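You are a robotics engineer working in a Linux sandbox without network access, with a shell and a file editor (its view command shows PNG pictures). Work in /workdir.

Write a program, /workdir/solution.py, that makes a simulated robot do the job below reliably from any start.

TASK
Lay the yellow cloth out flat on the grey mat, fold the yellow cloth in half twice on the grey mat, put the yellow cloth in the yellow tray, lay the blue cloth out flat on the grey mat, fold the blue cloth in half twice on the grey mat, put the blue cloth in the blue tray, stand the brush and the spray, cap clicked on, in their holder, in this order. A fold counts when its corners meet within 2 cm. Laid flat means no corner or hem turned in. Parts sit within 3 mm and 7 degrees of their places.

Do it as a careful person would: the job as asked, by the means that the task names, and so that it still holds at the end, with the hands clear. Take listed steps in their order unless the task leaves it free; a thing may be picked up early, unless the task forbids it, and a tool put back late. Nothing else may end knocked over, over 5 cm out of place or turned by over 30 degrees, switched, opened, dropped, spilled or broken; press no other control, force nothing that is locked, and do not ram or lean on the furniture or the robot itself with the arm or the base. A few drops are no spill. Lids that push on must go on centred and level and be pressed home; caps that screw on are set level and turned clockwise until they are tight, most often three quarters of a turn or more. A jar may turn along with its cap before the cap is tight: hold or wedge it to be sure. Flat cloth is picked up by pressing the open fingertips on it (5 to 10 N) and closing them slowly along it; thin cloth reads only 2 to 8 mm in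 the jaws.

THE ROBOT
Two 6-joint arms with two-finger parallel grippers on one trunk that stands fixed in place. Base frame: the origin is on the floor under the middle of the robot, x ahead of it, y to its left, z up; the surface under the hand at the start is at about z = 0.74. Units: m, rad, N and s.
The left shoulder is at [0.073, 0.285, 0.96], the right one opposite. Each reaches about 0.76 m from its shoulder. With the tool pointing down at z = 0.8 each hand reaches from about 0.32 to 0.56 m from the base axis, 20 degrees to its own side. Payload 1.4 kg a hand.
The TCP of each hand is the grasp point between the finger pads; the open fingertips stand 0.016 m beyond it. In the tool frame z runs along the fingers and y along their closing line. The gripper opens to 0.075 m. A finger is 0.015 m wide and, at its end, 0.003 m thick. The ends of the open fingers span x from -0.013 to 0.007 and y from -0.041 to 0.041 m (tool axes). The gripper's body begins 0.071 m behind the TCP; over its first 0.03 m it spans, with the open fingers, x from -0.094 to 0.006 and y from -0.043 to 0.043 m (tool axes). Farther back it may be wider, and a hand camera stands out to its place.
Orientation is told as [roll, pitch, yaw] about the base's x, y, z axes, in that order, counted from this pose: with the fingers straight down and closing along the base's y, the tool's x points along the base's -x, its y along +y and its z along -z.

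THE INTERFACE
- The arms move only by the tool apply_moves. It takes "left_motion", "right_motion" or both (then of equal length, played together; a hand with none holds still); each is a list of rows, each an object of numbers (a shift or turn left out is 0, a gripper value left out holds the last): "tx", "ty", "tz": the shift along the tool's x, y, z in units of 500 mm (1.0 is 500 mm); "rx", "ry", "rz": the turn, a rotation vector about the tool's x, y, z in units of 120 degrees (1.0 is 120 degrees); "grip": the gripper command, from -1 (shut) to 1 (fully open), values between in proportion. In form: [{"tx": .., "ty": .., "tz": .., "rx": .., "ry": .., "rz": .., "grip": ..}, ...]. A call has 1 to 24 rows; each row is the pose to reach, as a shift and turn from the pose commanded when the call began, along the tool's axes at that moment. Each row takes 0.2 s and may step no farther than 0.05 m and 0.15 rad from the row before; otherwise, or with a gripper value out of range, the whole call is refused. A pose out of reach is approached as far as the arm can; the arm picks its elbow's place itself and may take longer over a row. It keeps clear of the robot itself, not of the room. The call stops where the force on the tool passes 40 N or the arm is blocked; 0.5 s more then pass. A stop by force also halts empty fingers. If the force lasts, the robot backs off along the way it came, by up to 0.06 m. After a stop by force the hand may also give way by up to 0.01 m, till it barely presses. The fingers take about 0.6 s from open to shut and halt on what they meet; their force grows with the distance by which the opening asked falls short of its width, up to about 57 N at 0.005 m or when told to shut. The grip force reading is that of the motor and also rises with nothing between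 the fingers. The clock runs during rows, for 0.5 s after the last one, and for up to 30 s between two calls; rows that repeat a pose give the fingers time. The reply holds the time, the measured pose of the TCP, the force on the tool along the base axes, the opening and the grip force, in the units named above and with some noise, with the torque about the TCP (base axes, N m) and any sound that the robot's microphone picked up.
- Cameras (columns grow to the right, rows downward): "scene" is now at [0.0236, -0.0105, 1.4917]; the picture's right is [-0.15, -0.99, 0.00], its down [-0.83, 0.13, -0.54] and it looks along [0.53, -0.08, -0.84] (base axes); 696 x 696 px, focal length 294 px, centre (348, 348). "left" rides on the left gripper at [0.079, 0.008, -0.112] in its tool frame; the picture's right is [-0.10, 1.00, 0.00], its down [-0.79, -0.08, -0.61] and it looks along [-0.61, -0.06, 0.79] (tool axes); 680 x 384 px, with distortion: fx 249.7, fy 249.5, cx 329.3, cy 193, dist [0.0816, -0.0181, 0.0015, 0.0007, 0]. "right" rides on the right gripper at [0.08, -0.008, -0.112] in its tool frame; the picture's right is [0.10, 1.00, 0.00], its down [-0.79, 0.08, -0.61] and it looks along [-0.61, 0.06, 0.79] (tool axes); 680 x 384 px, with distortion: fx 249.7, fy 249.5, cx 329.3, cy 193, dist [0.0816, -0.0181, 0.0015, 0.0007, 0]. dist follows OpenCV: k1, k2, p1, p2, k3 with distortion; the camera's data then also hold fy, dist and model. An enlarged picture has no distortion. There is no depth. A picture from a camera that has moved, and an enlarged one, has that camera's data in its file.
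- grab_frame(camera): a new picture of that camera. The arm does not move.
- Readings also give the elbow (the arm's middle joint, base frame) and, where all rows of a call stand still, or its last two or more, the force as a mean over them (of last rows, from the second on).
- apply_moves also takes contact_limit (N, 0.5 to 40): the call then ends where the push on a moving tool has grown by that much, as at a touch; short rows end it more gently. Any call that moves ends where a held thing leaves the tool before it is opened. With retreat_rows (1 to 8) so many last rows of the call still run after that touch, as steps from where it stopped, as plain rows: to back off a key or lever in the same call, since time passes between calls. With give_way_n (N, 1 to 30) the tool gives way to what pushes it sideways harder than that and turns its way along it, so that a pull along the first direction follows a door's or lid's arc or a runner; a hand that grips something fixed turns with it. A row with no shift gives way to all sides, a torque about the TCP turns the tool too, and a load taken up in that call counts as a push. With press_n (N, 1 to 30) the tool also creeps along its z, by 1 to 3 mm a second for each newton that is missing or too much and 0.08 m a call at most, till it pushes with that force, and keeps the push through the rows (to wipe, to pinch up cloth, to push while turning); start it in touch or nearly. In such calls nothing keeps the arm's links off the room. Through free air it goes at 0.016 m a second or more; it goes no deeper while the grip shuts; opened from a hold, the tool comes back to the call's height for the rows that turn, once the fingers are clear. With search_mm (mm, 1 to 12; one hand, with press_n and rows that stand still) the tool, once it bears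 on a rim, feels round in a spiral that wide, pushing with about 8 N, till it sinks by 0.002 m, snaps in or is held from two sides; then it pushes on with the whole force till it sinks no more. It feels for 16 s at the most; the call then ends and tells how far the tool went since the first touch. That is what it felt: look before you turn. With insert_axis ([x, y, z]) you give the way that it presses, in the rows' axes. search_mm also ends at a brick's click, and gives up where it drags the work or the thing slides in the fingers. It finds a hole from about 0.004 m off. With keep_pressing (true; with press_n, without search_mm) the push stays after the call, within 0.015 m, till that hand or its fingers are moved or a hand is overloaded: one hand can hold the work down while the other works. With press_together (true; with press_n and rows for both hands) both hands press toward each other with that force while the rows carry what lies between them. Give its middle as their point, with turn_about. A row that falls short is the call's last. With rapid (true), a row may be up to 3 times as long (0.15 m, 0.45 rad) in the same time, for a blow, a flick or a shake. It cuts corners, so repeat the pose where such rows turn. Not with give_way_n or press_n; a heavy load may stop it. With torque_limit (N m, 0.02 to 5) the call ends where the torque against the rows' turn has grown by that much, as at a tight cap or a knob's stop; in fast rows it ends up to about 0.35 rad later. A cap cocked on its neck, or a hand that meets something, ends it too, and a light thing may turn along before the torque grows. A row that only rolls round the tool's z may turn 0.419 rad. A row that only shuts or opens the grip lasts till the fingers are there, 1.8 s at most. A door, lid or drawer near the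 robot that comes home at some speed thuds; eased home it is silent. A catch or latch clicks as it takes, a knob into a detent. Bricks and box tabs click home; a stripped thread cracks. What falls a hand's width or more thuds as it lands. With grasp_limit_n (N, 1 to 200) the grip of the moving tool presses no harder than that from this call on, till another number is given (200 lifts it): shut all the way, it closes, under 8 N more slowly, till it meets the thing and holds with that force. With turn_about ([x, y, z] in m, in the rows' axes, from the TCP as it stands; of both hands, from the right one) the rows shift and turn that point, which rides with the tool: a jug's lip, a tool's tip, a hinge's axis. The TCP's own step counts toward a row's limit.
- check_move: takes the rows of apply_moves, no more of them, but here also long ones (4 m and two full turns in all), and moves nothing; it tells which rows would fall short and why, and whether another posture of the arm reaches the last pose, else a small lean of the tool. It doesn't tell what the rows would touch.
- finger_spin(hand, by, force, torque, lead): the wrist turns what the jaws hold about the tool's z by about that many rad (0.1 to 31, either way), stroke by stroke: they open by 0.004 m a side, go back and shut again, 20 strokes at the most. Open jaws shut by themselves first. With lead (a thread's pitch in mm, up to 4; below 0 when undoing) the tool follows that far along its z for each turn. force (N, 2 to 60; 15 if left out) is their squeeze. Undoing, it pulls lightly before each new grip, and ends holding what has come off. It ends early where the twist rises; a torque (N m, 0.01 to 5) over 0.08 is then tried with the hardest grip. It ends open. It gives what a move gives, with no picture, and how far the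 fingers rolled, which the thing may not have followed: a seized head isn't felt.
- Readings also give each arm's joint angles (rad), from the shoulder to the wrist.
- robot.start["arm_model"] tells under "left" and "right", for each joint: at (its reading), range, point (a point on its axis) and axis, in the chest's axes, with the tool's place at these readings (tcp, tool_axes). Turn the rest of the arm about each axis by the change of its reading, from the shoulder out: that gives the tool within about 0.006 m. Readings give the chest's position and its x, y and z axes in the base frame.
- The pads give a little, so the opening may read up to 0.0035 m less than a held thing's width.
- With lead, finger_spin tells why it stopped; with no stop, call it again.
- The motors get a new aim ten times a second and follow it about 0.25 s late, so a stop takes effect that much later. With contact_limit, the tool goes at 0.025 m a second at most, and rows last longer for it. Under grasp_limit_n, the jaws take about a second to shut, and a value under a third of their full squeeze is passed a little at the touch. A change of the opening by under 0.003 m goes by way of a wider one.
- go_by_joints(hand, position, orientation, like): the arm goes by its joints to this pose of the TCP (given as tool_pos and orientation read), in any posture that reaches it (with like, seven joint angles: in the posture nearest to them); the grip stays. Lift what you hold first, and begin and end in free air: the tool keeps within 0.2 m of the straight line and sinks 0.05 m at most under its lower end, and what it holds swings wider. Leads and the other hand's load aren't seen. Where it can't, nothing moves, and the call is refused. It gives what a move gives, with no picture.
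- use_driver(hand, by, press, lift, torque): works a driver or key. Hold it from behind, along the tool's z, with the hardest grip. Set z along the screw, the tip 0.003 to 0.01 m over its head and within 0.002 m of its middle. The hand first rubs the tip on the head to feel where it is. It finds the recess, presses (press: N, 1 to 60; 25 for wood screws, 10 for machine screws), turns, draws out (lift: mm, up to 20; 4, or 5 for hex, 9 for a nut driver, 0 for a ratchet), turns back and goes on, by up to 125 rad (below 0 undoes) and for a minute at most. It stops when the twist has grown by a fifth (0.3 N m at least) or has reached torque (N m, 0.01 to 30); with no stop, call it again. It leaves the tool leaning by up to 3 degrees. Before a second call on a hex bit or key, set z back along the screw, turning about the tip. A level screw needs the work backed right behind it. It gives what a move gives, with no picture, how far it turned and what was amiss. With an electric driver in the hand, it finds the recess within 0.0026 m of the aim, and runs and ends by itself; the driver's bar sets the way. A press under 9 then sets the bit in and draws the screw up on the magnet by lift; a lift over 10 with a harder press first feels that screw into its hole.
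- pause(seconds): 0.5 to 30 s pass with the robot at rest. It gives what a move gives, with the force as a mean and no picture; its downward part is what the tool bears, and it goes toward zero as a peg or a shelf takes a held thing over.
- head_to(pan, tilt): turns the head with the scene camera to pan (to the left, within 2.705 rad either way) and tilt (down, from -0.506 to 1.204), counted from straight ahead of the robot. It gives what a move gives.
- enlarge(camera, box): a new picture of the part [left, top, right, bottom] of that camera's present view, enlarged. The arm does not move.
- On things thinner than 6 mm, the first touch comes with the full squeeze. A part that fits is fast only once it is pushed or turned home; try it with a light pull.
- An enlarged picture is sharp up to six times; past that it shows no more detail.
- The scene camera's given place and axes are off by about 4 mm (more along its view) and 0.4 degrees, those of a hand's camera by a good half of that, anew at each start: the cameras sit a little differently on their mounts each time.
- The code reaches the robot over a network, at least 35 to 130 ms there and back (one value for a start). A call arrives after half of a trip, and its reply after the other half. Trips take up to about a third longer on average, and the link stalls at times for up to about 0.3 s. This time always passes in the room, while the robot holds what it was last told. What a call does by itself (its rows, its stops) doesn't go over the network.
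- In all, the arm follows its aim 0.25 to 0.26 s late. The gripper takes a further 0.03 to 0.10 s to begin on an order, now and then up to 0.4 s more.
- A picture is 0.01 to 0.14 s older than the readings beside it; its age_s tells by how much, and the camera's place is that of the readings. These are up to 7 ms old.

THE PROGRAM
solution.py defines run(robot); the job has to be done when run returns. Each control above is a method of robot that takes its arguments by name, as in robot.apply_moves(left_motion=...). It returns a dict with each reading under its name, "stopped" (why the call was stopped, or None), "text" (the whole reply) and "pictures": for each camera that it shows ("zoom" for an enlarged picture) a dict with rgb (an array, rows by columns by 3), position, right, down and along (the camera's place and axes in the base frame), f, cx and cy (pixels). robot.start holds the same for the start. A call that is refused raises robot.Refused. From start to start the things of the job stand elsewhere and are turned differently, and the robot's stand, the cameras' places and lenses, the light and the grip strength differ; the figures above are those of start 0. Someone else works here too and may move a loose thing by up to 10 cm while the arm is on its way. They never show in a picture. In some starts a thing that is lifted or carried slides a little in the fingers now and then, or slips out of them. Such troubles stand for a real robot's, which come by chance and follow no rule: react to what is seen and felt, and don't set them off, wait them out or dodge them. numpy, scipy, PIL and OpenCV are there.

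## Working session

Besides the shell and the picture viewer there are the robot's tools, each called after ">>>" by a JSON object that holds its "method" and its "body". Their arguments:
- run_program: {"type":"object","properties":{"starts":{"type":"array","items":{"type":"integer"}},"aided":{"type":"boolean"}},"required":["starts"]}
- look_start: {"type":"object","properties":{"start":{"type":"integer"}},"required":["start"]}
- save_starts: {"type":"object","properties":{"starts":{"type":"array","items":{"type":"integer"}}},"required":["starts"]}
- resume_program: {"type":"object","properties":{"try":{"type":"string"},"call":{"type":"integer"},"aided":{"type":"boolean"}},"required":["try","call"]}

Start 0 reads:
time_s: 0.0
left_tool_pos: [0.2717, 0.003, 0.9643]
left_orientation: [-0.012, 0.002, -0.004]
left_force: [-0.9, 0.4, 0.0]
left_torque: [0.03, -0.01, -0.03]
left_gripper_width: 0.0749
left_gripper_force: 0.0
left_joint angles: [0.857, 0.464, 0.0, 1.312, 1.358, 1.56, 0.853]
left_elbow: [0.1496, 0.1952, 1.1983]
right_tool_pos: [0.2047, -0.5153, 0.9952]
right_orientation: [-0.012, 0.003, -0.005]
right_force: [-0.3, 0.6, -0.8]
right_torque: [-0.02, -0.01, 0.0]
right_gripper_width: 0.0746
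right_gripper_force: 0.0
right_joint angles: [-0.845, 0.047, 0.0, 1.717, 1.37, 1.581, -0.841]
right_elbow: [0.0821, -0.3263, 1.2239]
chest position: [-0.0001, 0.0001, 0.9601]
chest axes: [[1.0, 0.0, 0.0], [0.0, 1.0, 0.0], [0.0, 0.0, 1.0]]
head pan, tilt: [-0.15, 1.0]
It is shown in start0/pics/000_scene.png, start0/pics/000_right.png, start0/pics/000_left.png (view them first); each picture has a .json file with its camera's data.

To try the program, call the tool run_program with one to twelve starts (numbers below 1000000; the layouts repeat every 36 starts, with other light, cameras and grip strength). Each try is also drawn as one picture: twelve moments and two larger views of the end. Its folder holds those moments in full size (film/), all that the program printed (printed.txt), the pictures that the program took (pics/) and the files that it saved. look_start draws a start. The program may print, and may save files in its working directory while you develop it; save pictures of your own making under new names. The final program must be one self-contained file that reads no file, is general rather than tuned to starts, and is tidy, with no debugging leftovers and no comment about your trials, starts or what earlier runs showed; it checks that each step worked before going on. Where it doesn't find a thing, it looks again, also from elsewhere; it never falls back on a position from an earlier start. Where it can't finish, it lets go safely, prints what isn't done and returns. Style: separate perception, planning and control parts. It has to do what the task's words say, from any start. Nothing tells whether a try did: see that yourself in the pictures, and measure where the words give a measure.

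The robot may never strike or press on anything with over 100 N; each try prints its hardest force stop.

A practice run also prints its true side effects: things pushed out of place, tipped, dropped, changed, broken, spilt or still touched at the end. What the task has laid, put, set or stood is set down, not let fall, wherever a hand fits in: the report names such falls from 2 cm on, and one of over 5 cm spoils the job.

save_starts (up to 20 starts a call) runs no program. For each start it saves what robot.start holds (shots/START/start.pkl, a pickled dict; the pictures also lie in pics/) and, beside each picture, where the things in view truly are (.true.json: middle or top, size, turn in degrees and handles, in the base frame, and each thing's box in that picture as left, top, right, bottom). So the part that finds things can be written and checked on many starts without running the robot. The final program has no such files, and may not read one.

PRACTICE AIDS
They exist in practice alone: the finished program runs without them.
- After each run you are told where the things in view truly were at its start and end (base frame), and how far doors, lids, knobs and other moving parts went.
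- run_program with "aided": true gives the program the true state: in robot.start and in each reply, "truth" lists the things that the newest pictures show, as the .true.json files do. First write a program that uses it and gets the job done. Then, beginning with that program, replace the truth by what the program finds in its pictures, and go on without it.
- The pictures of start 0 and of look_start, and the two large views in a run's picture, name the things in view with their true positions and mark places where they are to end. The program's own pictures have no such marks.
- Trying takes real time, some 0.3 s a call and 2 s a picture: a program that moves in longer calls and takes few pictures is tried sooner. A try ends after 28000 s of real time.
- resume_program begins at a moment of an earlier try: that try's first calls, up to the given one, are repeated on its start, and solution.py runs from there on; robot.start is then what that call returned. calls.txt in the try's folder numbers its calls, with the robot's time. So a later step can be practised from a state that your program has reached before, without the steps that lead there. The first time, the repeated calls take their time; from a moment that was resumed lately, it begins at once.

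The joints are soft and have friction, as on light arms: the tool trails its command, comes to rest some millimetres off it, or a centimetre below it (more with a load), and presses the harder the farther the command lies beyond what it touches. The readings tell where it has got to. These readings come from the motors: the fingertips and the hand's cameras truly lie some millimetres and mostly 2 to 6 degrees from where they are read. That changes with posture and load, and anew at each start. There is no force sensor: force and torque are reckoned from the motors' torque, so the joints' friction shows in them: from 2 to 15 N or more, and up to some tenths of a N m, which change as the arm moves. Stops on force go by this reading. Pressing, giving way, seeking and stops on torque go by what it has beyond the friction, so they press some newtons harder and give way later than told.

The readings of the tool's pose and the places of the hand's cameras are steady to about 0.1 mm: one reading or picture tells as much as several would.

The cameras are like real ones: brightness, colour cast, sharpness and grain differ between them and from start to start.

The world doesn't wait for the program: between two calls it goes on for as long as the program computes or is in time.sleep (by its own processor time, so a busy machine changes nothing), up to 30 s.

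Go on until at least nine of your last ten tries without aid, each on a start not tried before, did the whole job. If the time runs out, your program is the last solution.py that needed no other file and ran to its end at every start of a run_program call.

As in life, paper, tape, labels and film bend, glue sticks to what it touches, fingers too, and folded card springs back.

```bash
cd /workdir; ls -laR . | head -50; nproc; free -g; python3 -c "import numpy, scipy, cv2, PIL; print(numpy.__version__, scipy.__version__, cv2.__version__, PIL.__version__)"; python3 --version
```

```text
.:
total 16
drwxr-xr-x  4 agent agent 4096 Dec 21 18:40 .
drwxr-xr-x 22 root  root  4096 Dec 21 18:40 ..
drwxr-xr-x  2 agent agent 4096 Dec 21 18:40 pics
drwxr-xr-x  3 agent agent 4096 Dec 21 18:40 start0

./pics:
total 8
drwxr-xr-x 2 agent agent 4096 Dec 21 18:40 .
drwxr-xr-x 4 agent agent 4096 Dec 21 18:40 ..

./start0:
total 12
drwxr-xr-x 3 agent agent 4096 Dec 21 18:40 .
drwxr-xr-x 4 agent agent 4096 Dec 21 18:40 ..
drwxr-xr-x 2 agent agent 4096 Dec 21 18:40 pics

./start0/pics:
total 1224
drwxr-xr-x 2 agent agent   4096 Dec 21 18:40 .
drwxr-xr-x 3 agent agent   4096 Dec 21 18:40 ..
-rw-r--r-- 1 agent agent    276 Jan  1  1970 000_left.json
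-rw-r--r-- 1 agent agent 328188 Jan  1  1970 000_left.png
-rw-r--r-- 1 agent agent    277 Jan  1  1970 000_right.json
-rw-r--r-- 1 agent agent 329639 Jan  1  1970 000_right.png
-rw-r--r-- 1 agent agent    200 Jan  1  1970 000_scene.json
-rw-r--r-- 1 agent agent 566512 Jan  1  1970 000_scene.png
2
               total        used        free      shared  buff/cache   available
Mem:               3           0           3           0           0           3
Swap:              0           0           0
2.3.5 1.16.1 4.12.0 12.3.0
Python 3.13.15
```

View /workdir/start0/pics/000_scene.png

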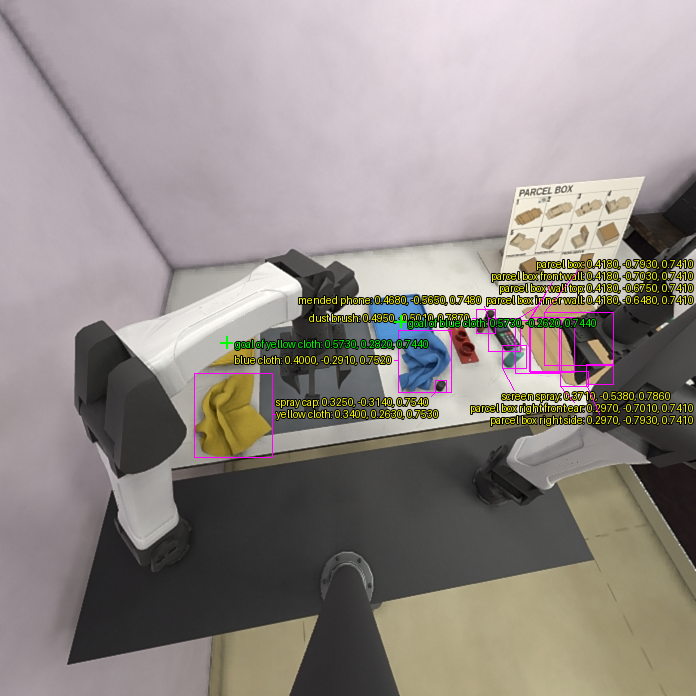

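View /workdir/start0/pics/000_right.png

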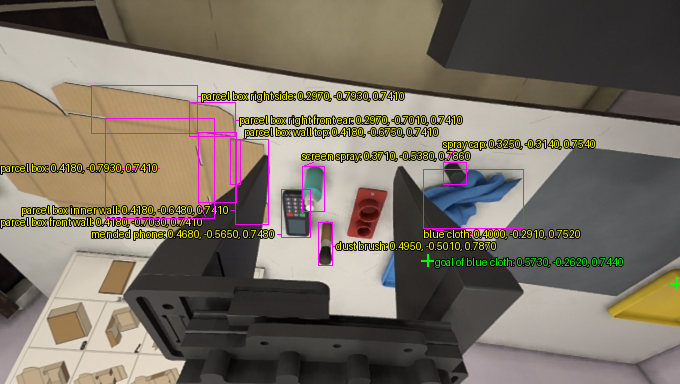

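View /workdir/start0/pics/000_left.png

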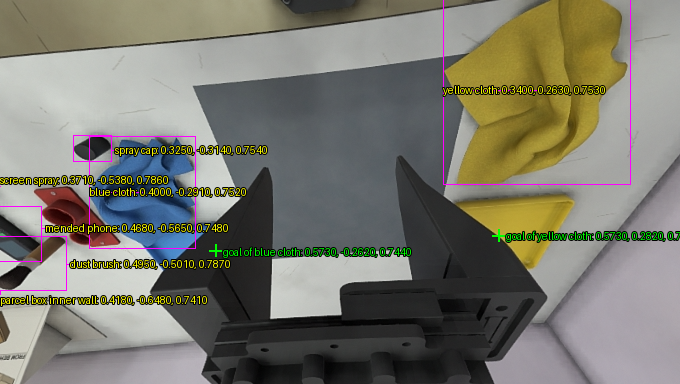

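>>> {"method": "save_starts", "body": {"starts": [0,1,2,3,4,5,6,7,8,9,10,11,12,13,14,15,16,17,18,19]}}

```text
shots/0: start.pkl, pics/000_scene.true.json, pics/000_right.true.json, pics/000_left.true.json
shots/1: start.pkl, pics/000_scene.true.json, pics/000_right.true.json, pics/000_left.true.json
shots/2: start.pkl, pics/000_scene.true.json, pics/000_right.true.json, pics/000_left.true.json
shots/3: start.pkl, pics/000_scene.true.json, pics/000_right.true.json, pics/000_left.true.json
shots/4: start.pkl, pics/000_scene.true.json, pics/000_right.true.json, pics/000_left.true.json
shots/5: start.pkl, pics/000_scene.true.json, pics/000_right.true.json, pics/000_left.true.json
shots/6: start.pkl, pics/000_scene.true.json, pics/000_right.true.json, pics/000_left.true.json
shots/7: start.pkl, pics/000_scene.true.json, pics/000_right.true.json, pics/000_left.true.json
shots/8: start.pkl, pics/000_scene.true.json, pics/000_right.true.json, pics/000_left.true.json
shots/9: start.pkl, pics/000_scene.true.json, pics/000_right.true.json, pics/000_left.true.json
shots/10: start.pkl, pics/000_scene.true.json, pics/000_right.true.json, pics/000_left.true.json
shots/11: start.pkl, pics/000_scene.true.json, pics/000_right.true.json, pics/000_left.true.json
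shots/12: start.pkl, pics/000_scene.true.json, pics/000_right.true.json, pics/000_left.true.json
shots/13: start.pkl, pics/000_scene.true.json, pics/000_right.true.json, pics/000_left.true.json
shots/14: start.pkl, pics/000_scene.true.json, pics/000_right.true.json, pics/000_left.true.json
shots/15: start.pkl, pics/000_scene.true.json, pics/000_right.true.json, pics/000_left.true.json
shots/16: start.pkl, pics/000_scene.true.json, pics/000_right.true.json, pics/000_left.true.json
shots/17: start.pkl, pics/000_scene.true.json, pics/000_right.true.json, pics/000_left.true.json
shots/18: start.pkl, pics/000_scene.true.json, pics/000_right.true.json, pics/000_left.true.json
shots/19: start.pkl, pics/000_scene.true.json, pics/000_right.true.json, pics/000_left.true.json
```

```bash
cd /workdir; cat start0/pics/*.json; ls shots shots/0 shots/0/pics; cat shots/0/pics/*scene*.true.json
```

```text
{"position": [0.1926, 0.012, 1.0755], "right": [0.1009, 0.9948, -0.0131], "down": [0.7887, -0.072, 0.6105], "along": [0.6064, -0.0719, -0.7918], "f": 249.7, "cx": 329.3, "cy": 193.0, "fy": 249.5, "dist": [0.0816, -0.0181, 0.0015, 0.0007, 0], "model": "radial", "age_s": 0.032}{"position": [0.125, -0.5214, 1.1072], "right": [-0.0919, 0.9956, -0.0128], "down": [0.7897, 0.0807, 0.6081], "along": [0.6066, 0.0458, -0.7937], "f": 249.7, "cx": 329.3, "cy": 193.0, "fy": 249.5, "dist": [0.0816, -0.0181, 0.0015, 0.0007, 0], "model": "radial", "age_s": 0.035}{"position": [0.0236, -0.0105, 1.4917], "right": [-0.1493, -0.9888, 0.0], "down": [-0.8318, 0.1256, -0.5407], "along": [0.5346, -0.0807, -0.8412], "f": 294.0, "cx": 348.0, "cy": 348.0, "age_s": 0.027}shots:
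0
1
10
11
12
13
14
15
16
17
18
19
2
3
4
5
6
7
8
9

shots/0:
pics
start.pkl

shots/0/pics:
000_left.json
000_left.png
000_left.true.json
000_right.json
000_right.png
000_right.true.json
000_scene.json
000_scene.png
000_scene.true.json
{"time_s": 0.0, "things": [{"name": "yellow cloth", "centre": [0.34, 0.263, 0.753], "corners": [[0.404, 0.321, 0.741], [0.24, 0.305, 0.741], [0.278, 0.147, 0.741], [0.448, 0.195, 0.743]], "top_z": 0.79, "box": [194, 373, 272, 457]}, {"name": "grey mat", "top": [0.433, 0.01, 0.74], "size": [0.33, 0.33], "yaw": -90.0}, {"name": "yellow tray", "top": [0.573, 0.282, 0.744], "size": [0.17, 0.17], "yaw": -90.0}, {"name": "blue cloth", "centre": [0.4, -0.291, 0.752], "corners": [[0.379, -0.209, 0.741], [0.322, -0.205, 0.749], [0.405, -0.37, 0.742], [0.502, -0.332, 0.77]], "top_z": 0.786, "box": [398, 330, 451, 392]}, {"name": "blue tray", "top": [0.573, -0.262, 0.744], "size": [0.17, 0.17], "yaw": -90.0}, {"name": "screen spray", "centre": [0.371, -0.538, 0.786], "size": [0.032, 0.032, 0.092], "yaw": -27.0, "tilt": 0, "foot_top_z": [0.74, 0.832], "box": [502, 345, 526, 368]}, {"name": "dust brush", "centre": [0.495, -0.501, 0.787], "size": [0.026, 0.026, 0.094], "yaw": 123.0, "tilt": 0, "foot_top_z": [0.74, 0.834], "box": [476, 309, 495, 333]}, {"name": "spray cap", "centre": [0.325, -0.314, 0.754], "size": [0.024, 0.024, 0.029], "yaw": 64.0, "tilt": 0, "foot_top_z": [0.74, 0.769], "box": [435, 380, 446, 392]}, {"name": "parcel box right front ear", "centre": [0.297, -0.701, 0.741], "handles": [[0.302, -0.678, 0.741]], "moves": "turns", "axis": [1.0, 0.0, 0.0], "pivot": [0.297, -0.73, 0.741], "now": -0.0, "shut_open": [90.0, 0.0], "box": [560, 371, 588, 386]}, {"name": "parcel box inner wall", "centre": [0.418, -0.648, 0.741], "handles": [[0.418, -0.633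, 0.741]], "moves": "turns", "axis": [1.0, 0.0, 0.0], "pivot": [0.418, -0.672, 0.741], "now": -0.0, "shut_open": [90.0, 0.0], "box": [515, 320, 559, 373]}, {"name": "mended phone", "centre": [0.468, -0.565, 0.748], "size": [0.112, 0.048, 0.016], "yaw": -174.0, "tilt": 0, "foot_top_z": [0.74, 0.756], "box": [488, 318, 520, 351]}, {"name": "parcel box wall top", "centre": [0.418, -0.675, 0.741], "moves": "turns", "axis": [1.0, 0.0, 0.0], "pivot": [0.418, -0.679, 0.741], "now": -0.0, "shut_open": [90.0, 0.0], "box": [529, 320, 561, 371]}, {"name": "parcel box front wall", "centre": [0.418, -0.703, 0.741], "moves": "turns", "axis": [1.0, 0.0, 0.0], "pivot": [0.418, -0.727, 0.741], "now": -0.0, "shut_open": [90.0, 0.0], "box": [530, 317, 574, 372]}, {"name": "parcel box right side", "centre": [0.297, -0.793, 0.741], "moves": "turns", "axis": [0.0, 1.0, 0.0], "pivot": [0.321, -0.793, 0.741], "now": 0.0, "shut_open": [90.0, 0.0], "box": [586, 364, 613, 384]}, {"name": "parcel box", "centre": [0.418, -0.793, 0.741], "size": [0.193, 0.133, 0.003], "yaw": -180.0, "tilt": 0, "foot_top_z": [0.74, 0.743], "box": [544, 312, 613, 365]}]}
```

>>> {"method": "save_starts", "body": {"starts": [20,21,22,23,24,25,26,27,28,29,30,31,32,33,34,35]}}

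```text
shots/20: start.pkl, pics/000_scene.true.json, pics/000_right.true.json, pics/000_left.true.json
shots/21: start.pkl, pics/000_scene.true.json, pics/000_right.true.json, pics/000_left.true.json
shots/22: start.pkl, pics/000_scene.true.json, pics/000_right.true.json, pics/000_left.true.json
shots/23: start.pkl, pics/000_scene.true.json, pics/000_right.true.json, pics/000_left.true.json
shots/24: start.pkl, pics/000_scene.true.json, pics/000_right.true.json, pics/000_left.true.json
shots/25: start.pkl, pics/000_scene.true.json, pics/000_right.true.json, pics/000_left.true.json
shots/26: start.pkl, pics/000_scene.true.json, pics/000_right.true.json, pics/000_left.true.json
shots/27: start.pkl, pics/000_scene.true.json, pics/000_right.true.json, pics/000_left.true.json
shots/28: start.pkl, pics/000_scene.true.json, pics/000_right.true.json, pics/000_left.true.json
shots/29: start.pkl, pics/000_scene.true.json, pics/000_right.true.json, pics/000_left.true.json
shots/30: start.pkl, pics/000_scene.true.json, pics/000_right.true.json, pics/000_left.true.json
shots/31: start.pkl, pics/000_scene.true.json, pics/000_right.true.json, pics/000_left.true.json
shots/32: start.pkl, pics/000_scene.true.json, pics/000_right.true.json, pics/000_left.true.json
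shots/33: start.pkl, pics/000_scene.true.json, pics/000_right.true.json, pics/000_left.true.json
shots/34: start.pkl, pics/000_scene.true.json, pics/000_right.true.json, pics/000_left.true.json
shots/35: start.pkl, pics/000_scene.true.json, pics/000_right.true.json, pics/000_left.true.json
```

```bash
cd /workdir; python3 -c "
import pickle, json, numpy as np
s=pickle.load(open('shots/0/start.pkl','rb'))
for k,v in s.items():
    if k=='pictures':
        for c,p in v.items(): print(c,{a:(b if a!='rgb' else b.shape) for a,b in p.items()})
    else: print(k,':',v)
for c in ['right','left']:
  print(c)
  for t in json.load(open(f'shots/0/pics/000_{c}.true.json'))['things']:
    if 'parcel' not in t['name']: print(t)
"
```

```text
stopped : None
text : time_s: 0.0
left_tool_pos: [0.2717, 0.003, 0.9643]
left_orientation: [-0.012, 0.002, -0.004]
left_force: [-0.9, 0.4, 0.0]
left_torque: [0.03, -0.01, -0.03]
left_gripper_width: 0.0749
left_gripper_force: 0.0
left_joint angles: [0.857, 0.464, 0.0, 1.312, 1.358, 1.56, 0.853]
left_elbow: [0.1496, 0.1952, 1.1983]
right_tool_pos: [0.2047, -0.5153, 0.9952]
right_orientation: [-0.012, 0.003, -0.005]
right_force: [-0.3, 0.6, -0.8]
right_torque: [-0.02, -0.01, 0.0]
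right_gripper_width: 0.0746
right_gripper_force: 0.0
right_joint angles: [-0.845, 0.047, 0.0, 1.717, 1.37, 1.581, -0.841]
right_elbow: [0.0821, -0.3263, 1.2239]
chest position: [-0.0001, 0.0001, 0.9601]
chest axes: [[1.0, 0.0, 0.0], [0.0, 1.0, 0.0], [0.0, 0.0, 1.0]]
head pan, tilt: [-0.15, 1.0]
time_s : 0.0
left_tool_pos : [0.2717, 0.003, 0.9643]
left_orientation : [-0.012, 0.002, -0.004]
left_force : [-0.9, 0.4, 0.0]
left_torque : [0.03, -0.01, -0.03]
left_gripper_width : 0.0749
left_gripper_force : 0.0
left_joint angles : [0.857, 0.464, 0.0, 1.312, 1.358, 1.56, 0.853]
left_elbow : [0.1496, 0.1952, 1.1983]
right_tool_pos : [0.2047, -0.5153, 0.9952]
right_orientation : [-0.012, 0.003, -0.005]
right_force : [-0.3, 0.6, -0.8]
right_torque : [-0.02, -0.01, 0.0]
right_gripper_width : 0.0746
right_gripper_force : 0.0
right_joint angles : [-0.845, 0.047, 0.0, 1.717, 1.37, 1.581, -0.841]
right_elbow : [0.0821, -0.3263, 1.2239]
chest position : [-0.0001, 0.0001, 0.9601]
chest axes : [[1.0, 0.0, 0.0], [0.0, 1.0, 0.0], [0.0, 0.0, 1.0]]
head pan, tilt : [-0.15, 1.0]
scene {'position': array([ 0.0236, -0.0105,  1.4917]), 'right': array([-0.1493, -0.9888,  0.    ]), 'down': array([-0.8318,  0.1256, -0.5407]), 'along': array([ 0.5346, -0.0807, -0.8412]), 'f': 294.0, 'cx': 348.0, 'cy': 348.0, 'age_s': 0.027, 'rgb': (696, 696, 3)}
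right {'position': array([ 0.125 , -0.5214,  1.1072]), 'right': array([-0.0919,  0.9956, -0.0128]), 'down': array([0.7897, 0.0807, 0.6081]), 'along': array([ 0.6066,  0.0458, -0.7937]), 'f': 249.7, 'cx': 329.3, 'cy': 193.0, 'fy': 249.5, 'dist': array([ 0.0816, -0.0181,  0.0015,  0.0007,  0.    ]), 'model': 'radial', 'age_s': 0.035, 'rgb': (384, 680, 3)}
left {'position': array([0.1926, 0.012 , 1.0755]), 'right': array([ 0.1009,  0.9948, -0.0131]), 'down': array([ 0.7887, -0.072 ,  0.6105]), 'along': array([ 0.6064, -0.0719, -0.7918]), 'f': 249.7, 'cx': 329.3, 'cy': 193.0, 'fy': 249.5, 'dist': array([ 0.0816, -0.0181,  0.0015,  0.0007,  0.    ]), 'model': 'radial', 'age_s': 0.032, 'rgb': (384, 680, 3)}
arm_model : {'left': {'at': [0.85608, 0.46496, 0.0, 1.31161, 1.35752, 1.56102, 0.85312], 'range': [[-2.58309, 3.01942], [-1.53589, 2.05949], [0.0, 0.0], [0.03491, 3.05433], [-1.53589, 1.53589], [0.03491, 3.10669], [-2.05949, 2.05949]], 'point': [[0.06, 0.3, -0.0409], [0.0731, 0.2849, 0.0], [0.0731, 0.2849, 0.0], [0.1507, 0.1955, 0.236], [0.3159, 0.005, 0.2446], [0.3422, -0.0252, 0.1709], [0.3162, 0.0042, 0.1353]], 'axis': [[0.0, 0.0, -1.0], [0.7553, 0.6554, 0.0], [0.0, 0.0, 0.0], [0.7553, 0.6554, 0.0], [0.7553, 0.6554, 0.0], [0.6554, -0.7553, 0.0073], [0.0026, 0.0119, 0.9999]], 'slides': [False, False, False, False, False, False, False], 'tcp': [0.2718, 0.0028, 0.0044], 'tool_axes': [[-1.0, 0.0031, 0.0025], [0.003, 0.9999, -0.0119], [-0.0026, -0.0119, -0.9999]]}, 'right': {'at': [-0.84544, 0.04765, 0.0, 1.71758, 1.36939, 1.58109, -0.84038], 'range': [[-2.58309, 3.01942], [-1.53589, 2.05949], [0.0, 0.0], [0.03491, 3.05433], [-1.53589, 1.53589], [0.03491, 3.10669], [-2.05949, 2.05949]], 'point': [[0.06, -0.3, -0.0409], [0.0733, -0.3149, 0.0], [0.0733, -0.3149, 0.0], [0.0816,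 -0.3244, 0.2637], [0.2488, -0.5129, 0.2753], [0.2753, -0.5428, 0.2015], [0.249, -0.5137, 0.166]], 'axis': [[0.0, 0.0, 1.0], [0.7482, 0.6635, 0.0], [0.0, 0.0, 0.0], [0.7482, 0.6635, 0.0], [0.7482, 0.6635, 0.0], [-0.6634, 0.7482, -0.0071], [-0.003, -0.0121, -0.9999]], 'slides': [False, False, False, False, False, False, False], 'tcp': [0.2046, -0.5151, 0.0351], 'tool_axes': [[-1.0, 0.005, 0.0029], [0.005, 0.9999, -0.0121], [-0.003, -0.0121, -0.9999]]}}
right
{'name': 'yellow cloth', 'centre': [0.34, 0.263, 0.753], 'corners': [[0.404, 0.321, 0.741], [0.24, 0.305, 0.741], [0.278, 0.147, 0.741], [0.448, 0.195, 0.743]], 'top_z': 0.79}
{'name': 'grey mat', 'top': [0.433, 0.01, 0.74], 'size': [0.33, 0.33], 'yaw': -90.0}
{'name': 'yellow tray', 'top': [0.573, 0.282, 0.744], 'size': [0.17, 0.17], 'yaw': -90.0}
{'name': 'blue cloth', 'centre': [0.4, -0.291, 0.752], 'corners': [[0.379, -0.209, 0.741], [0.322, -0.205, 0.749], [0.405, -0.37, 0.742], [0.502, -0.332, 0.77]], 'top_z': 0.786, 'box': [423, 169, 523, 228]}
{'name': 'blue tray', 'top': [0.573, -0.262, 0.744], 'size': [0.17, 0.17], 'yaw': -90.0}
{'name': 'screen spray', 'centre': [0.371, -0.538, 0.786], 'size': [0.032, 0.032, 0.092], 'yaw': -27.0, 'tilt': 0, 'foot_top_z': [0.74, 0.832], 'box': [302, 166, 324, 211]}
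{'name': 'dust brush', 'centre': [0.495, -0.501, 0.787], 'size': [0.026, 0.026, 0.094], 'yaw': 123.0, 'tilt': 0, 'foot_top_z': [0.74, 0.834], 'box': [318, 222, 332, 265]}
{'name': 'spray cap', 'centre': [0.325, -0.314, 0.754], 'size': [0.024, 0.024, 0.029], 'yaw': 64.0, 'tilt': 0, 'foot_top_z': [0.74, 0.769], 'box': [443, 162, 466, 184]}
{'name': 'mended phone', 'centre': [0.468, -0.565, 0.748], 'size': [0.112, 0.048, 0.016], 'yaw': -174.0, 'tilt': 0, 'foot_top_z': [0.74, 0.756], 'box': [281, 189, 310, 237]}
left
{'name': 'yellow cloth', 'centre': [0.34, 0.263, 0.753], 'corners': [[0.404, 0.321, 0.741], [0.24, 0.305, 0.741], [0.278, 0.147, 0.741], [0.448, 0.195, 0.743]], 'top_z': 0.79, 'box': [443, -5, 630, 184]}
{'name': 'grey mat', 'top': [0.433, 0.01, 0.74], 'size': [0.33, 0.33], 'yaw': -90.0}
{'name': 'yellow tray', 'top': [0.573, 0.282, 0.744], 'size': [0.17, 0.17], 'yaw': -90.0}
{'name': 'blue cloth', 'centre': [0.4, -0.291, 0.752], 'corners': [[0.379, -0.209, 0.741], [0.322, -0.205, 0.749], [0.405, -0.37, 0.742], [0.502, -0.332, 0.77]], 'top_z': 0.786, 'box': [89, 136, 195, 248]}
{'name': 'blue tray', 'top': [0.573, -0.262, 0.744], 'size': [0.17, 0.17], 'yaw': -90.0}
{'name': 'screen spray', 'centre': [0.371, -0.538, 0.786], 'size': [0.032, 0.032, 0.092], 'yaw': -27.0, 'tilt': 0, 'foot_top_z': [0.74, 0.832], 'box': [-29, 178, -16, 200]}
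{'name': 'dust brush', 'centre': [0.495, -0.501, 0.787], 'size': [0.026, 0.026, 0.094], 'yaw': 123.0, 'tilt': 0, 'foot_top_z': [0.74, 0.834], 'box': [-5, 236, 66, 290]}
{'name': 'spray cap', 'centre': [0.325, -0.314, 0.754], 'size': [0.024, 0.024, 0.029], 'yaw': 64.0, 'tilt': 0, 'foot_top_z': [0.74, 0.769], 'box': [73, 135, 111, 161]}
{'name': 'mended phone', 'centre': [0.468, -0.565, 0.748], 'size': [0.112, 0.048, 0.016], 'yaw': -174.0, 'tilt': 0, 'foot_top_z': [0.74, 0.756], 'box': [-30, 206, 41, 261]}
```

```bash
cd /workdir; cat > tbl.py <<'E'
import json,numpy as np,pickle
for s in range(36):
    T={}
    for c in ['scene','right','left']:
        for t in json.load(open(f'shots/{s}/pics/000_{c}.true.json'))['things']:
            T[t['name']]=t
    st=pickle.load(open(f'shots/{s}/start.pkl','rb'))
    def p(n,k='centre',m=2):
        return '(%s)'%','.join('%.3f'%v for v in T[n][k][:m]) if n in T else None
    print(s,'mat',p('grey mat','top',3),T['grey mat']['yaw'],T['grey mat']['size'],'yt',p('yellow tray','top'),T['yellow tray']['yaw'],'bt',p('blue tray','top'),'yc',p('yellow cloth'),'bc',p('blue cloth'),'spr',p('screen spray'),'br',p('dust brush'),'cap',p('spray cap'),'ph',p('mended phone'))
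    print('     ',[n for n in T if n not in('grey mat','yellow tray','blue tray','yellow cloth','blue cloth','screen spray','dust brush','spray cap','mended phone') and 'parcel box ' not in n], st['left_tool_pos'],st['right_tool_pos'],st['chest position'],st['head pan, tilt'], T['screen spray']['tilt'],T['dust brush']['tilt'],T['spray cap']['tilt'],T['screen spray']['size'],T['dust brush']['size'])
E
python3 tbl.py
python3 -c "
from PIL import Image
import pickle
for k in range(3):
  W=Image.new('RGB',(3*660,4*380))
  for i in range(12):
    s=pickle.load(open(f'shots/{k*12+i}/start.pkl','rb'))
    im=Image.fromarray(s['pictures']['scene']['rgb']).crop((120,220,640,520)).resize((660,380),Image.LANCZOS)
    W.paste(im,((i%3)*660,(i//3)*380))
  W.save(f'pics/ov{k}.png')
"
```

```text
0 mat (0.433,0.010,0.740) -90.0 [0.33, 0.33] yt (0.573,0.282) -90.0 bt (0.573,-0.262) yc (0.340,0.263) bc (0.400,-0.291) spr (0.371,-0.538) br (0.495,-0.501) cap (0.325,-0.314) ph (0.468,-0.565)
      ['parcel box'] [0.2717, 0.003, 0.9643] [0.2047, -0.5153, 0.9952] [-0.0001, 0.0001, 0.9601] [-0.15, 1.0] 0 0 0 [0.032, 0.032, 0.092] [0.026, 0.026, 0.094]Traceback (most recent call last):
  File "/workdir/tbl.py", line 10, in <module>
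    print(s,'mat',p('grey mat','top',3),T['grey mat']['yaw'],T['grey mat']['size'],'yt',p('yellow tray','top'),T['yellow tray']['yaw'],'bt',p('blue tray','top'),'yc',p('yellow cloth'),'bc',p('blue cloth'),'spr',p('screen spray'),'br',p('dust brush'),'cap',p('spray cap'),'ph',p('mended phone'))
                                                                                        ~^^^^^^^^^^^^^^^^^^^^^
  File "/workdir/tbl.py", line 9, in p
    return '(%s)'%','.join('%.3f'%v for v in T[n][k][:m]) if n in T else None
                                             ~~~~^^^
KeyError: 'top'
```

View /workdir/pics/ov0.png

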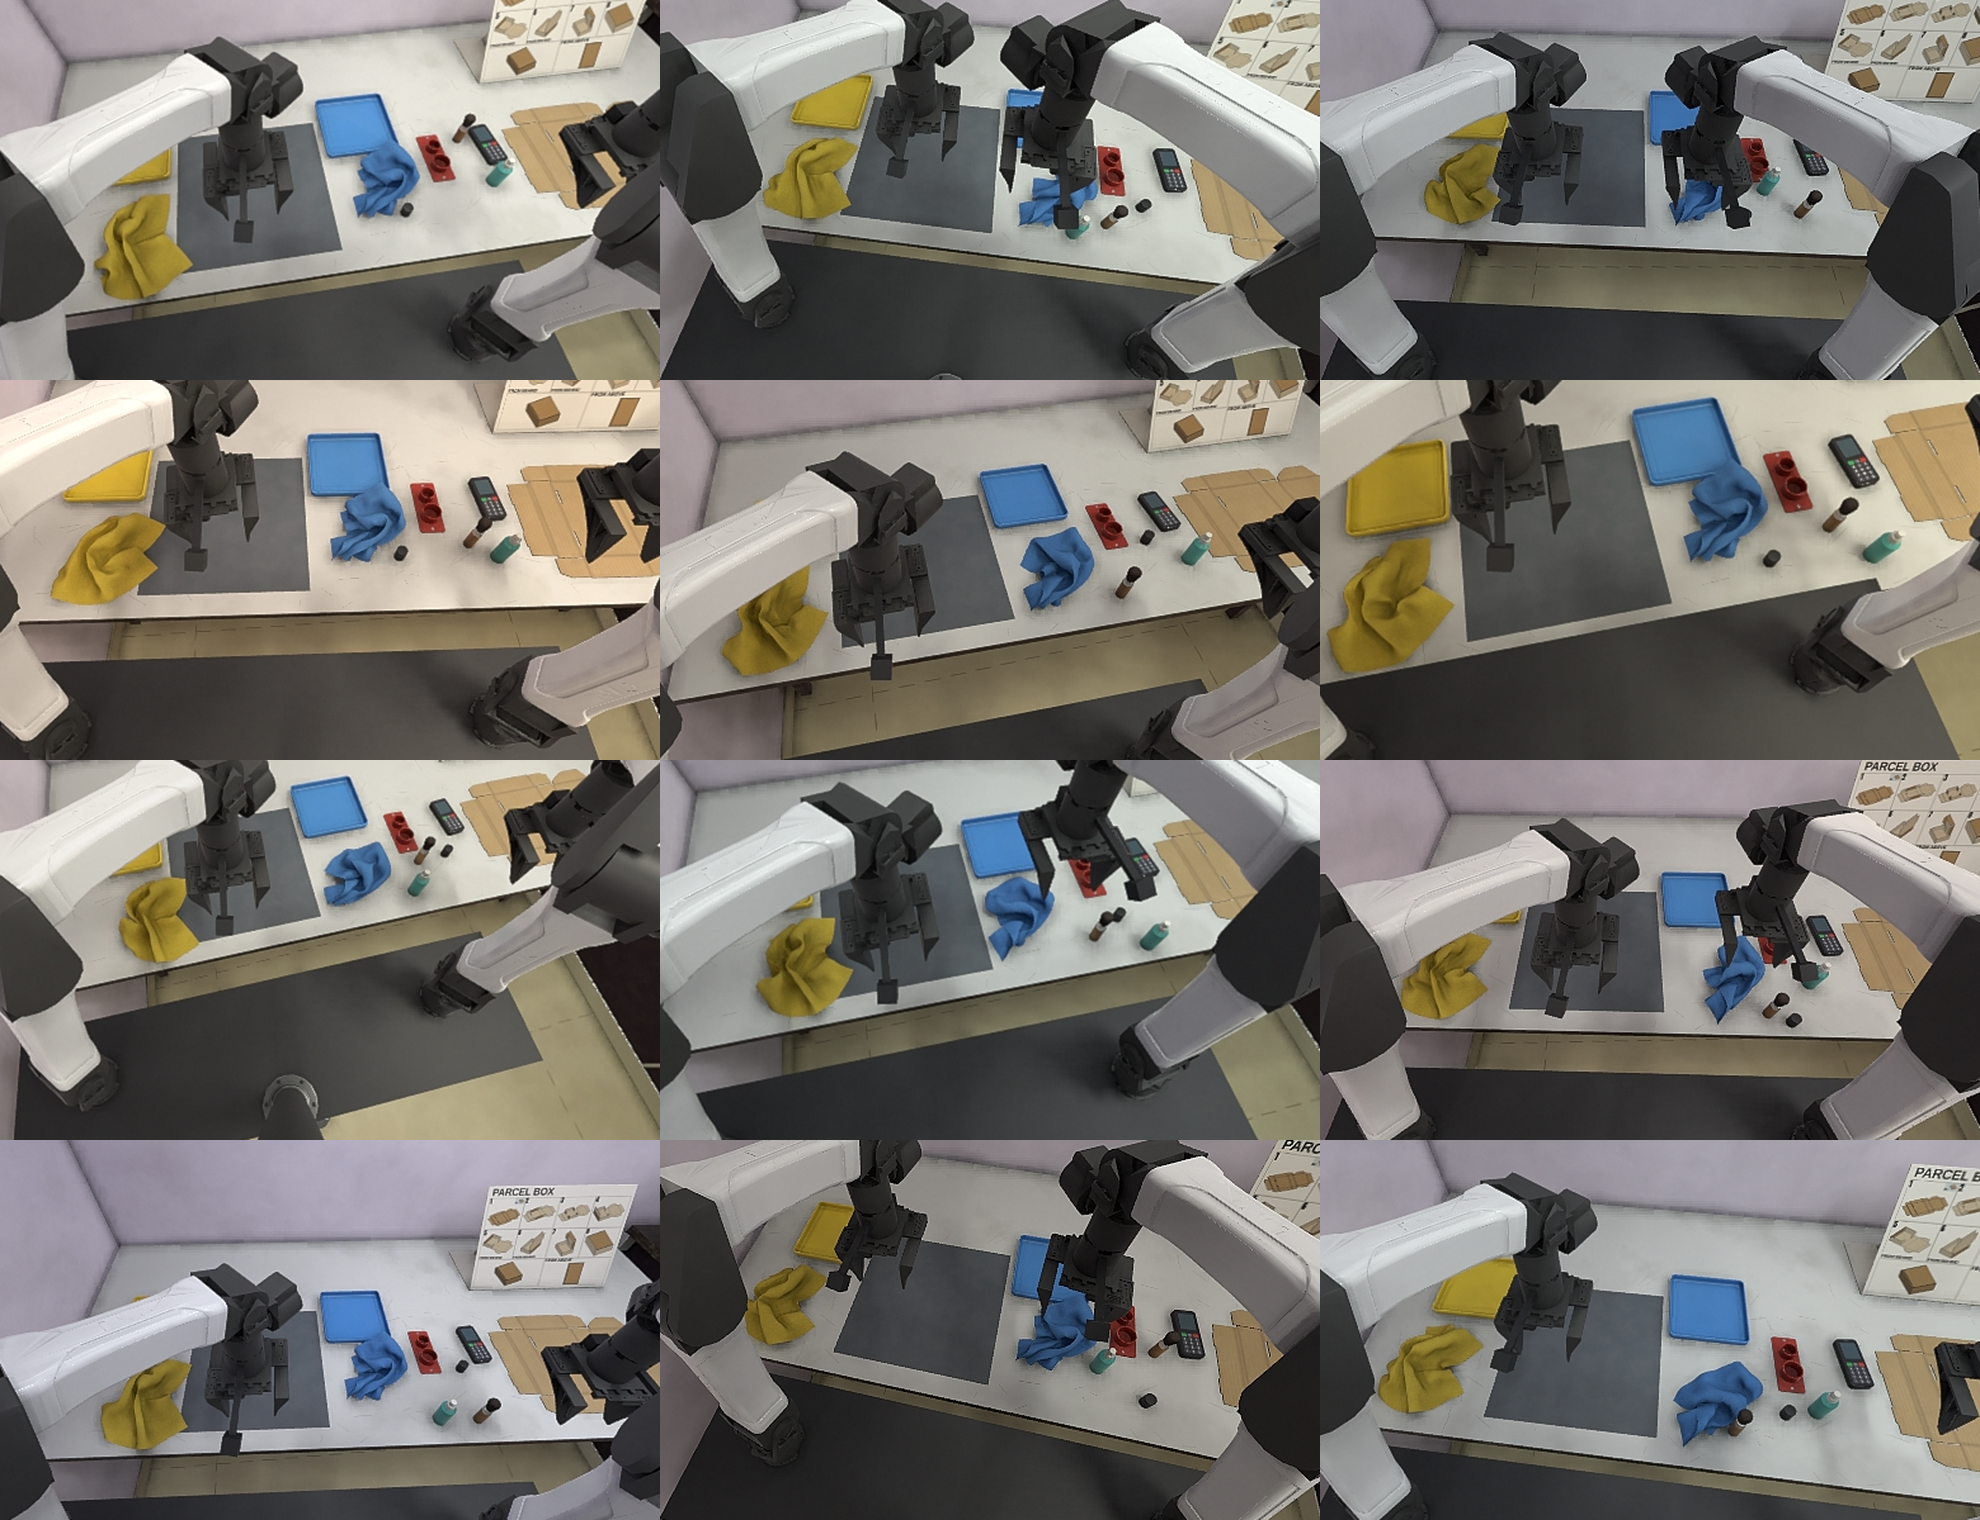

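```bash
cd /workdir; cat > tbl.py <<'E'
import json,numpy as np,pickle
for s in range(36):
    T={}
    for c in ['scene','right','left']:
        for t in json.load(open(f'shots/{s}/pics/000_{c}.true.json'))['things']:
            T[t['name']]=t
    st=pickle.load(open(f'shots/{s}/start.pkl','rb'))
    def p(n,k='centre',m=2):
        if n not in T: return None
        t=T[n]
        v=t.get('top',t.get('centre'))
        return '(%s)'%','.join('%.3f'%v for v in v[:m])
    print(s,'mat',p('grey mat','top',3),T['grey mat']['yaw'],'yt',p('yellow tray','top'),'bt',p('blue tray','top'),'yc',p('yellow cloth'),'bc',p('blue cloth'),'spr',p('screen spray'),'br',p('dust brush'),'cap',p('spray cap'),'ph',p('mended phone'), [n for n in T if n not in('grey mat','yellow tray','blue tray','yellow cloth','blue cloth','screen spray','dust brush','spray cap','mended phone') and 'parcel box' not in n],st['chest position'][2], st['pictures']['scene']['f'])
    if s==1: 
        for n in T:
            if 'parcel' not in n: print(T[n])
E
python3 tbl.py
```

```text
0 mat (0.433,0.010,0.740) -90.0 yt (0.573,0.282) bt (0.573,-0.262) yc (0.340,0.263) bc (0.400,-0.291) spr (0.371,-0.538) br (0.495,-0.501) cap (0.325,-0.314) ph (0.468,-0.565) [] 0.9601 294.0
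1 mat (0.433,0.110,0.740) -90.0 yt (0.573,0.382) bt (0.573,-0.162) yc (0.356,0.372) bc (0.362,-0.206) spr (0.288,-0.233) br (0.314,-0.306) cap (0.364,-0.388) ph None [] 0.9601 273.0
{'name': 'yellow cloth', 'centre': [0.356, 0.372, 0.754], 'corners': [[0.265, 0.455, 0.743], [0.27, 0.287, 0.742], [0.44, 0.282, 0.743], [0.442, 0.396, 0.744]], 'top_z': 0.789, 'box': [462, -10, 690, 163]}
{'name': 'grey mat', 'top': [0.433, 0.11, 0.74], 'size': [0.33, 0.33], 'yaw': -90.0}
{'name': 'yellow tray', 'centre': [0.573, 0.382, 0.75], 'size': [0.176, 0.176, 0.02], 'yaw': -90.0, 'tilt': 0, 'foot_top_z': [0.74, 0.76], 'box': [451, 172, 590, 253]}
{'name': 'blue cloth', 'centre': [0.362, -0.206, 0.753], 'corners': [[0.336, -0.115, 0.752], [0.283, -0.114, 0.748], [0.377, -0.288, 0.751], [0.453, -0.275, 0.762]], 'top_z': 0.794, 'box': [33, 43, 169, 184]}
{'name': 'blue tray', 'centre': [0.573, -0.162, 0.75], 'size': [0.176, 0.176, 0.02], 'yaw': -90.0, 'tilt': 0, 'foot_top_z': [0.74, 0.76], 'box': [123, 187, 238, 259]}
{'name': 'screen spray', 'centre': [0.288, -0.233, 0.786], 'size': [0.032, 0.032, 0.092], 'yaw': -154.0, 'tilt': 0, 'foot_top_z': [0.74, 0.832], 'box': [-30, 36, 55, 88]}
{'name': 'dust brush', 'centre': [0.314, -0.306, 0.787], 'size': [0.026, 0.026, 0.094], 'yaw': 88.0, 'tilt': 0, 'foot_top_z': [0.74, 0.834], 'box': [-30, 82, 6, 103]}
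{'name': 'spray cap', 'centre': [0.364, -0.388, 0.754], 'size': [0.024, 0.024, 0.029], 'yaw': 134.0, 'tilt': 0, 'foot_top_z': [0.74, 0.769], 'box': [-29, 121, -22, 134]}
2 mat (0.533,0.110,0.740) -90.0 yt (0.673,0.382) bt (0.673,-0.162) yc (0.459,0.367) bc (0.456,-0.201) spr (0.468,-0.334) br (0.409,-0.401) cap (0.392,-0.275) ph None [] 0.96 294.9
3 mat (0.483,0.110,0.740) -90.0 yt (0.623,0.382) bt (0.623,-0.162) yc (0.404,0.347) bc (0.450,-0.191) spr (0.376,-0.452) br (0.409,-0.398) cap (0.383,-0.248) ph (0.518,-0.465) [] 0.9601 315.0
4 mat (0.533,-0.040,0.740) -90.0 yt (0.673,0.232) bt (0.673,-0.312) yc (0.454,0.262) bc (0.450,-0.328) spr (0.432,-0.619) br (0.378,-0.438) cap (0.496,-0.549) ph None [] 0.96 329.2
5 mat (0.383,0.010,0.740) -90.0 yt (0.523,0.282) bt (0.523,-0.262) yc (0.307,0.305) bc (0.350,-0.291) spr (0.231,-0.522) br (0.297,-0.468) cap (0.254,-0.343) ph (0.418,-0.565) [] 0.96 360.7
6 mat (0.483,0.010,0.740) -90.0 yt None bt (0.623,-0.262) yc (0.398,0.229) bc (0.390,-0.273) spr (0.327,-0.400) br (0.405,-0.441) cap (0.411,-0.517) ph (0.518,-0.565) [] 0.9599 265.6
7 mat (0.483,0.010,0.740) -90.0 yt (0.623,0.282) bt (0.623,-0.262) yc (0.400,0.226) bc (0.420,-0.241) spr (0.304,-0.490) br (0.342,-0.387) cap (0.377,-0.452) ph None [] 0.9599 312.3
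8 mat (0.483,0.060,0.740) -90.0 yt (0.623,0.332) bt (0.623,-0.212) yc (0.400,0.392) bc (0.393,-0.271) spr (0.390,-0.442) br (0.315,-0.332) cap (0.297,-0.378) ph (0.518,-0.515) [] 0.9599 279.7
9 mat (0.483,0.060,0.740) -90.0 yt None bt (0.623,-0.212) yc (0.396,0.314) bc (0.450,-0.241) spr (0.323,-0.362) br (0.319,-0.449) cap (0.448,-0.456) ph (0.518,-0.515) [] 0.9599 267.9
10 mat (0.433,0.160,0.740) -90.0 yt (0.573,0.432) bt (0.573,-0.112) yc (0.350,0.493) bc (0.400,-0.141) spr (0.351,-0.227) br (0.408,-0.344) cap (0.295,-0.322) ph (0.468,-0.415) [] 0.9601 291.9
11 mat (0.433,0.110,0.740) -90.0 yt (0.573,0.382) bt (0.573,-0.162) yc (0.358,0.431) bc (0.344,-0.177) spr (0.352,-0.371) br (0.293,-0.205) cap (0.338,-0.309) ph (0.468,-0.465) [] 0.96 306.0
12 mat (0.433,0.060,0.740) -90.0 yt (0.573,0.332) bt (0.573,-0.212) yc (0.353,0.289) bc (0.369,-0.241) spr (0.317,-0.435) br (0.304,-0.310) cap (0.384,-0.343) ph None [] 0.96 269.3
13 mat (0.533,0.110,0.740) -90.0 yt (0.673,0.382) bt (0.673,-0.162) yc (0.448,0.404) bc (0.500,-0.191) spr (0.402,-0.389) br (0.430,-0.274) cap (0.403,-0.223) ph (0.568,-0.465) [] 0.9599 326.6
14 mat (0.483,-0.040,0.740) -90.0 yt (0.623,0.232) bt (0.623,-0.312) yc (0.393,0.193) bc (0.402,-0.343) spr (0.317,-0.538) br (0.368,-0.482) cap (0.322,-0.450) ph (0.518,-0.615) [] 0.96 267.9
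15 mat (0.483,0.160,0.740) -90.0 yt (0.623,0.432) bt (0.623,-0.112) yc (0.421,0.478) bc (0.450,-0.141) spr (0.365,-0.236) br (0.363,-0.338) cap (0.307,-0.260) ph (0.518,-0.415) [] 0.9599 272.2
16 mat (0.483,0.110,0.740) -90.0 yt (0.623,0.382) bt (0.623,-0.162) yc (0.402,0.423) bc (0.405,-0.171) spr (0.340,-0.292) br (0.614,-0.431) cap (0.327,-0.354) ph (0.518,-0.465) [] 0.9601 330.6
17 mat (0.483,0.110,0.740) -90.0 yt (0.623,0.382) bt (0.623,-0.162) yc (0.403,0.353) bc (0.450,-0.191) spr (0.371,-0.214) br (0.386,-0.367) cap (0.338,-0.289) ph (0.518,-0.465) [] 0.9601 312.6
18 mat (0.433,0.060,0.740) -90.0 yt (0.573,0.332) bt (0.573,-0.212) yc (0.354,0.324) bc (0.400,-0.241) spr (0.338,-0.423) br (0.292,-0.349) cap (0.269,-0.402) ph (0.468,-0.515) [] 0.96 344.1
19 mat (0.483,0.060,0.740) -90.0 yt (0.623,0.332) bt (0.623,-0.212) yc (0.419,0.328) bc (0.450,-0.241) spr (0.357,-0.418) br (0.384,-0.338) cap (0.327,-0.477) ph (0.518,-0.515) [] 0.9602 354.4
20 mat (0.433,0.060,0.740) -90.0 yt (0.573,0.332) bt (0.573,-0.212) yc (0.342,0.362) bc (0.400,-0.241) spr (0.277,-0.451) br (0.486,-0.442) cap (0.334,-0.324) ph (0.468,-0.515) [] 0.96 349.5
21 mat (0.433,0.110,0.740) -90.0 yt (0.573,0.382) bt (0.573,-0.162) yc (0.362,0.428) bc (0.334,-0.160) spr (0.304,-0.408) br (0.320,-0.254) cap (0.268,-0.342) ph (0.468,-0.465) [] 0.96 296.7
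22 mat (0.433,0.010,0.740) -90.0 yt (0.573,0.282) bt (0.573,-0.262) yc (0.352,0.311) bc (0.331,-0.280) spr (0.303,-0.497) br (0.297,-0.365) cap (0.336,-0.438) ph (0.468,-0.565) [] 0.9598 288.8
23 mat (0.533,0.010,0.740) -90.0 yt (0.673,0.282) bt (0.673,-0.262) yc (0.463,0.255) bc (0.457,-0.269) spr (0.423,-0.392) br (0.468,-0.470) cap (0.385,-0.496) ph (0.568,-0.565) [] 0.96 310.8
24 mat (0.533,0.010,0.740) -90.0 yt (0.673,0.282) bt (0.673,-0.262) yc (0.450,0.224) bc (0.450,-0.288) spr (0.379,-0.437) br (0.366,-0.503) cap (0.494,-0.502) ph (0.568,-0.565) [] 0.96 329.4
25 mat (0.533,0.010,0.740) -90.0 yt (0.673,0.282) bt (0.673,-0.262) yc (0.460,0.307) bc (0.500,-0.291) spr (0.436,-0.410) br (0.366,-0.254) cap (0.385,-0.344) ph (0.568,-0.565) [] 0.96 271.8
26 mat (0.483,0.060,0.740) -90.0 yt (0.623,0.332) bt (0.623,-0.212) yc (0.412,0.311) bc (0.412,-0.249) spr (0.356,-0.375) br (0.336,-0.512) cap (0.304,-0.318) ph (0.518,-0.515) [] 0.9599 263.5
27 mat (0.533,0.110,0.740) -90.0 yt (0.673,0.382) bt (0.673,-0.162) yc (0.452,0.345) bc (0.448,-0.173) spr (0.525,-0.374) br (0.430,-0.332) cap (0.386,-0.426) ph (0.568,-0.465) [] 0.9601 297.4
28 mat (0.433,0.110,0.740) -90.0 yt (0.573,0.382) bt (0.573,-0.162) yc (0.342,0.416) bc (0.370,-0.199) spr (0.311,-0.298) br (0.296,-0.386) cap (0.317,-0.214) ph (0.468,-0.465) [] 0.9602 265.3
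29 mat (0.483,0.010,0.740) -90.0 yt (0.623,0.282) bt (0.623,-0.262) yc (0.410,0.301) bc (0.450,-0.291) spr (0.391,-0.380) br (0.305,-0.552) cap (0.409,-0.550) ph (0.518,-0.565) [] 0.96 297.2
30 mat (0.433,0.010,0.740) -90.0 yt (0.573,0.282) bt (0.573,-0.262) yc (0.335,0.317) bc (0.400,-0.291) spr (0.335,-0.520) br (0.412,-0.391) cap (0.336,-0.460) ph (0.468,-0.565) [] 0.9599 315.6
31 mat (0.483,0.160,0.740) -90.0 yt (0.623,0.432) bt (0.623,-0.112) yc (0.403,0.427) bc (0.409,-0.154) spr (0.390,-0.304) br (0.332,-0.339) cap (0.379,-0.418) ph (0.518,-0.415) [] 0.9599 300.1
32 mat (0.433,0.010,0.740) -90.0 yt (0.573,0.282) bt (0.573,-0.262) yc (0.340,0.223) bc (0.356,-0.299) spr (0.278,-0.471) br (0.353,-0.389) cap (0.279,-0.333) ph (0.468,-0.565) [] 0.9601 344.8
33 mat (0.533,0.010,0.740) -90.0 yt (0.673,0.282) bt (0.673,-0.262) yc (0.454,0.218) bc (0.446,-0.249) spr (0.406,-0.541) br (0.404,-0.405) cap (0.450,-0.460) ph None [] 0.96 345.3
34 mat (0.483,0.060,0.740) -90.0 yt (0.623,0.332) bt (0.623,-0.212) yc (0.411,0.396) bc (0.450,-0.241) spr (0.328,-0.252) br (0.427,-0.382) cap (0.378,-0.341) ph None [] 0.9599 353.0
35 mat (0.433,0.110,0.740) -90.0 yt (0.573,0.382) bt (0.573,-0.162) yc (0.366,0.385) bc (0.369,-0.186) spr (0.336,-0.431) br (0.260,-0.215) cap (0.258,-0.374) ph (0.468,-0.465) [] 0.9599 310.5
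```

>>> {"method": "look_start", "body": {"start": 5}}

```text
time_s: 0.0
left_tool_pos: [0.2709, 0.0396, 0.9837]
left_orientation: [-0.004, -0.007, -0.005]
left_force: [-0.8, -0.3, 0.1]
left_torque: [0.01, 0.0, 0.01]
left_gripper_width: 0.0747
left_gripper_force: 0.0
left_joint angles: [0.798, 0.353, 0.0, 1.393, 1.389, 1.574, 0.794]
left_elbow: [0.1365, 0.2206, 1.21]
right_tool_pos: [0.1939, -0.5207, 1.0278]
right_orientation: [-0.01, 0.004, -0.003]
right_force: [0.4, 0.6, -1.0]
right_torque: [-0.01, 0.02, 0.0]
right_gripper_width: 0.0752
right_gripper_force: 0.0
right_joint angles: [-0.887, 0.052, 0.0, 1.581, 1.501, 1.58, -0.883]
right_elbow: [0.0798, -0.3271, 1.2231]
chest position: [0.0, -0.0, 0.96]
chest axes: [[1.0, 0.0, 0.0], [0.0, 1.0, 0.0], [0.0, 0.0, 1.0]]
head pan, tilt: [-0.192, 1.145]
pictures: runs/003_start5/pics/000_scene.png, runs/003_start5/pics/000_right.png, runs/003_start5/pics/000_left.png
```

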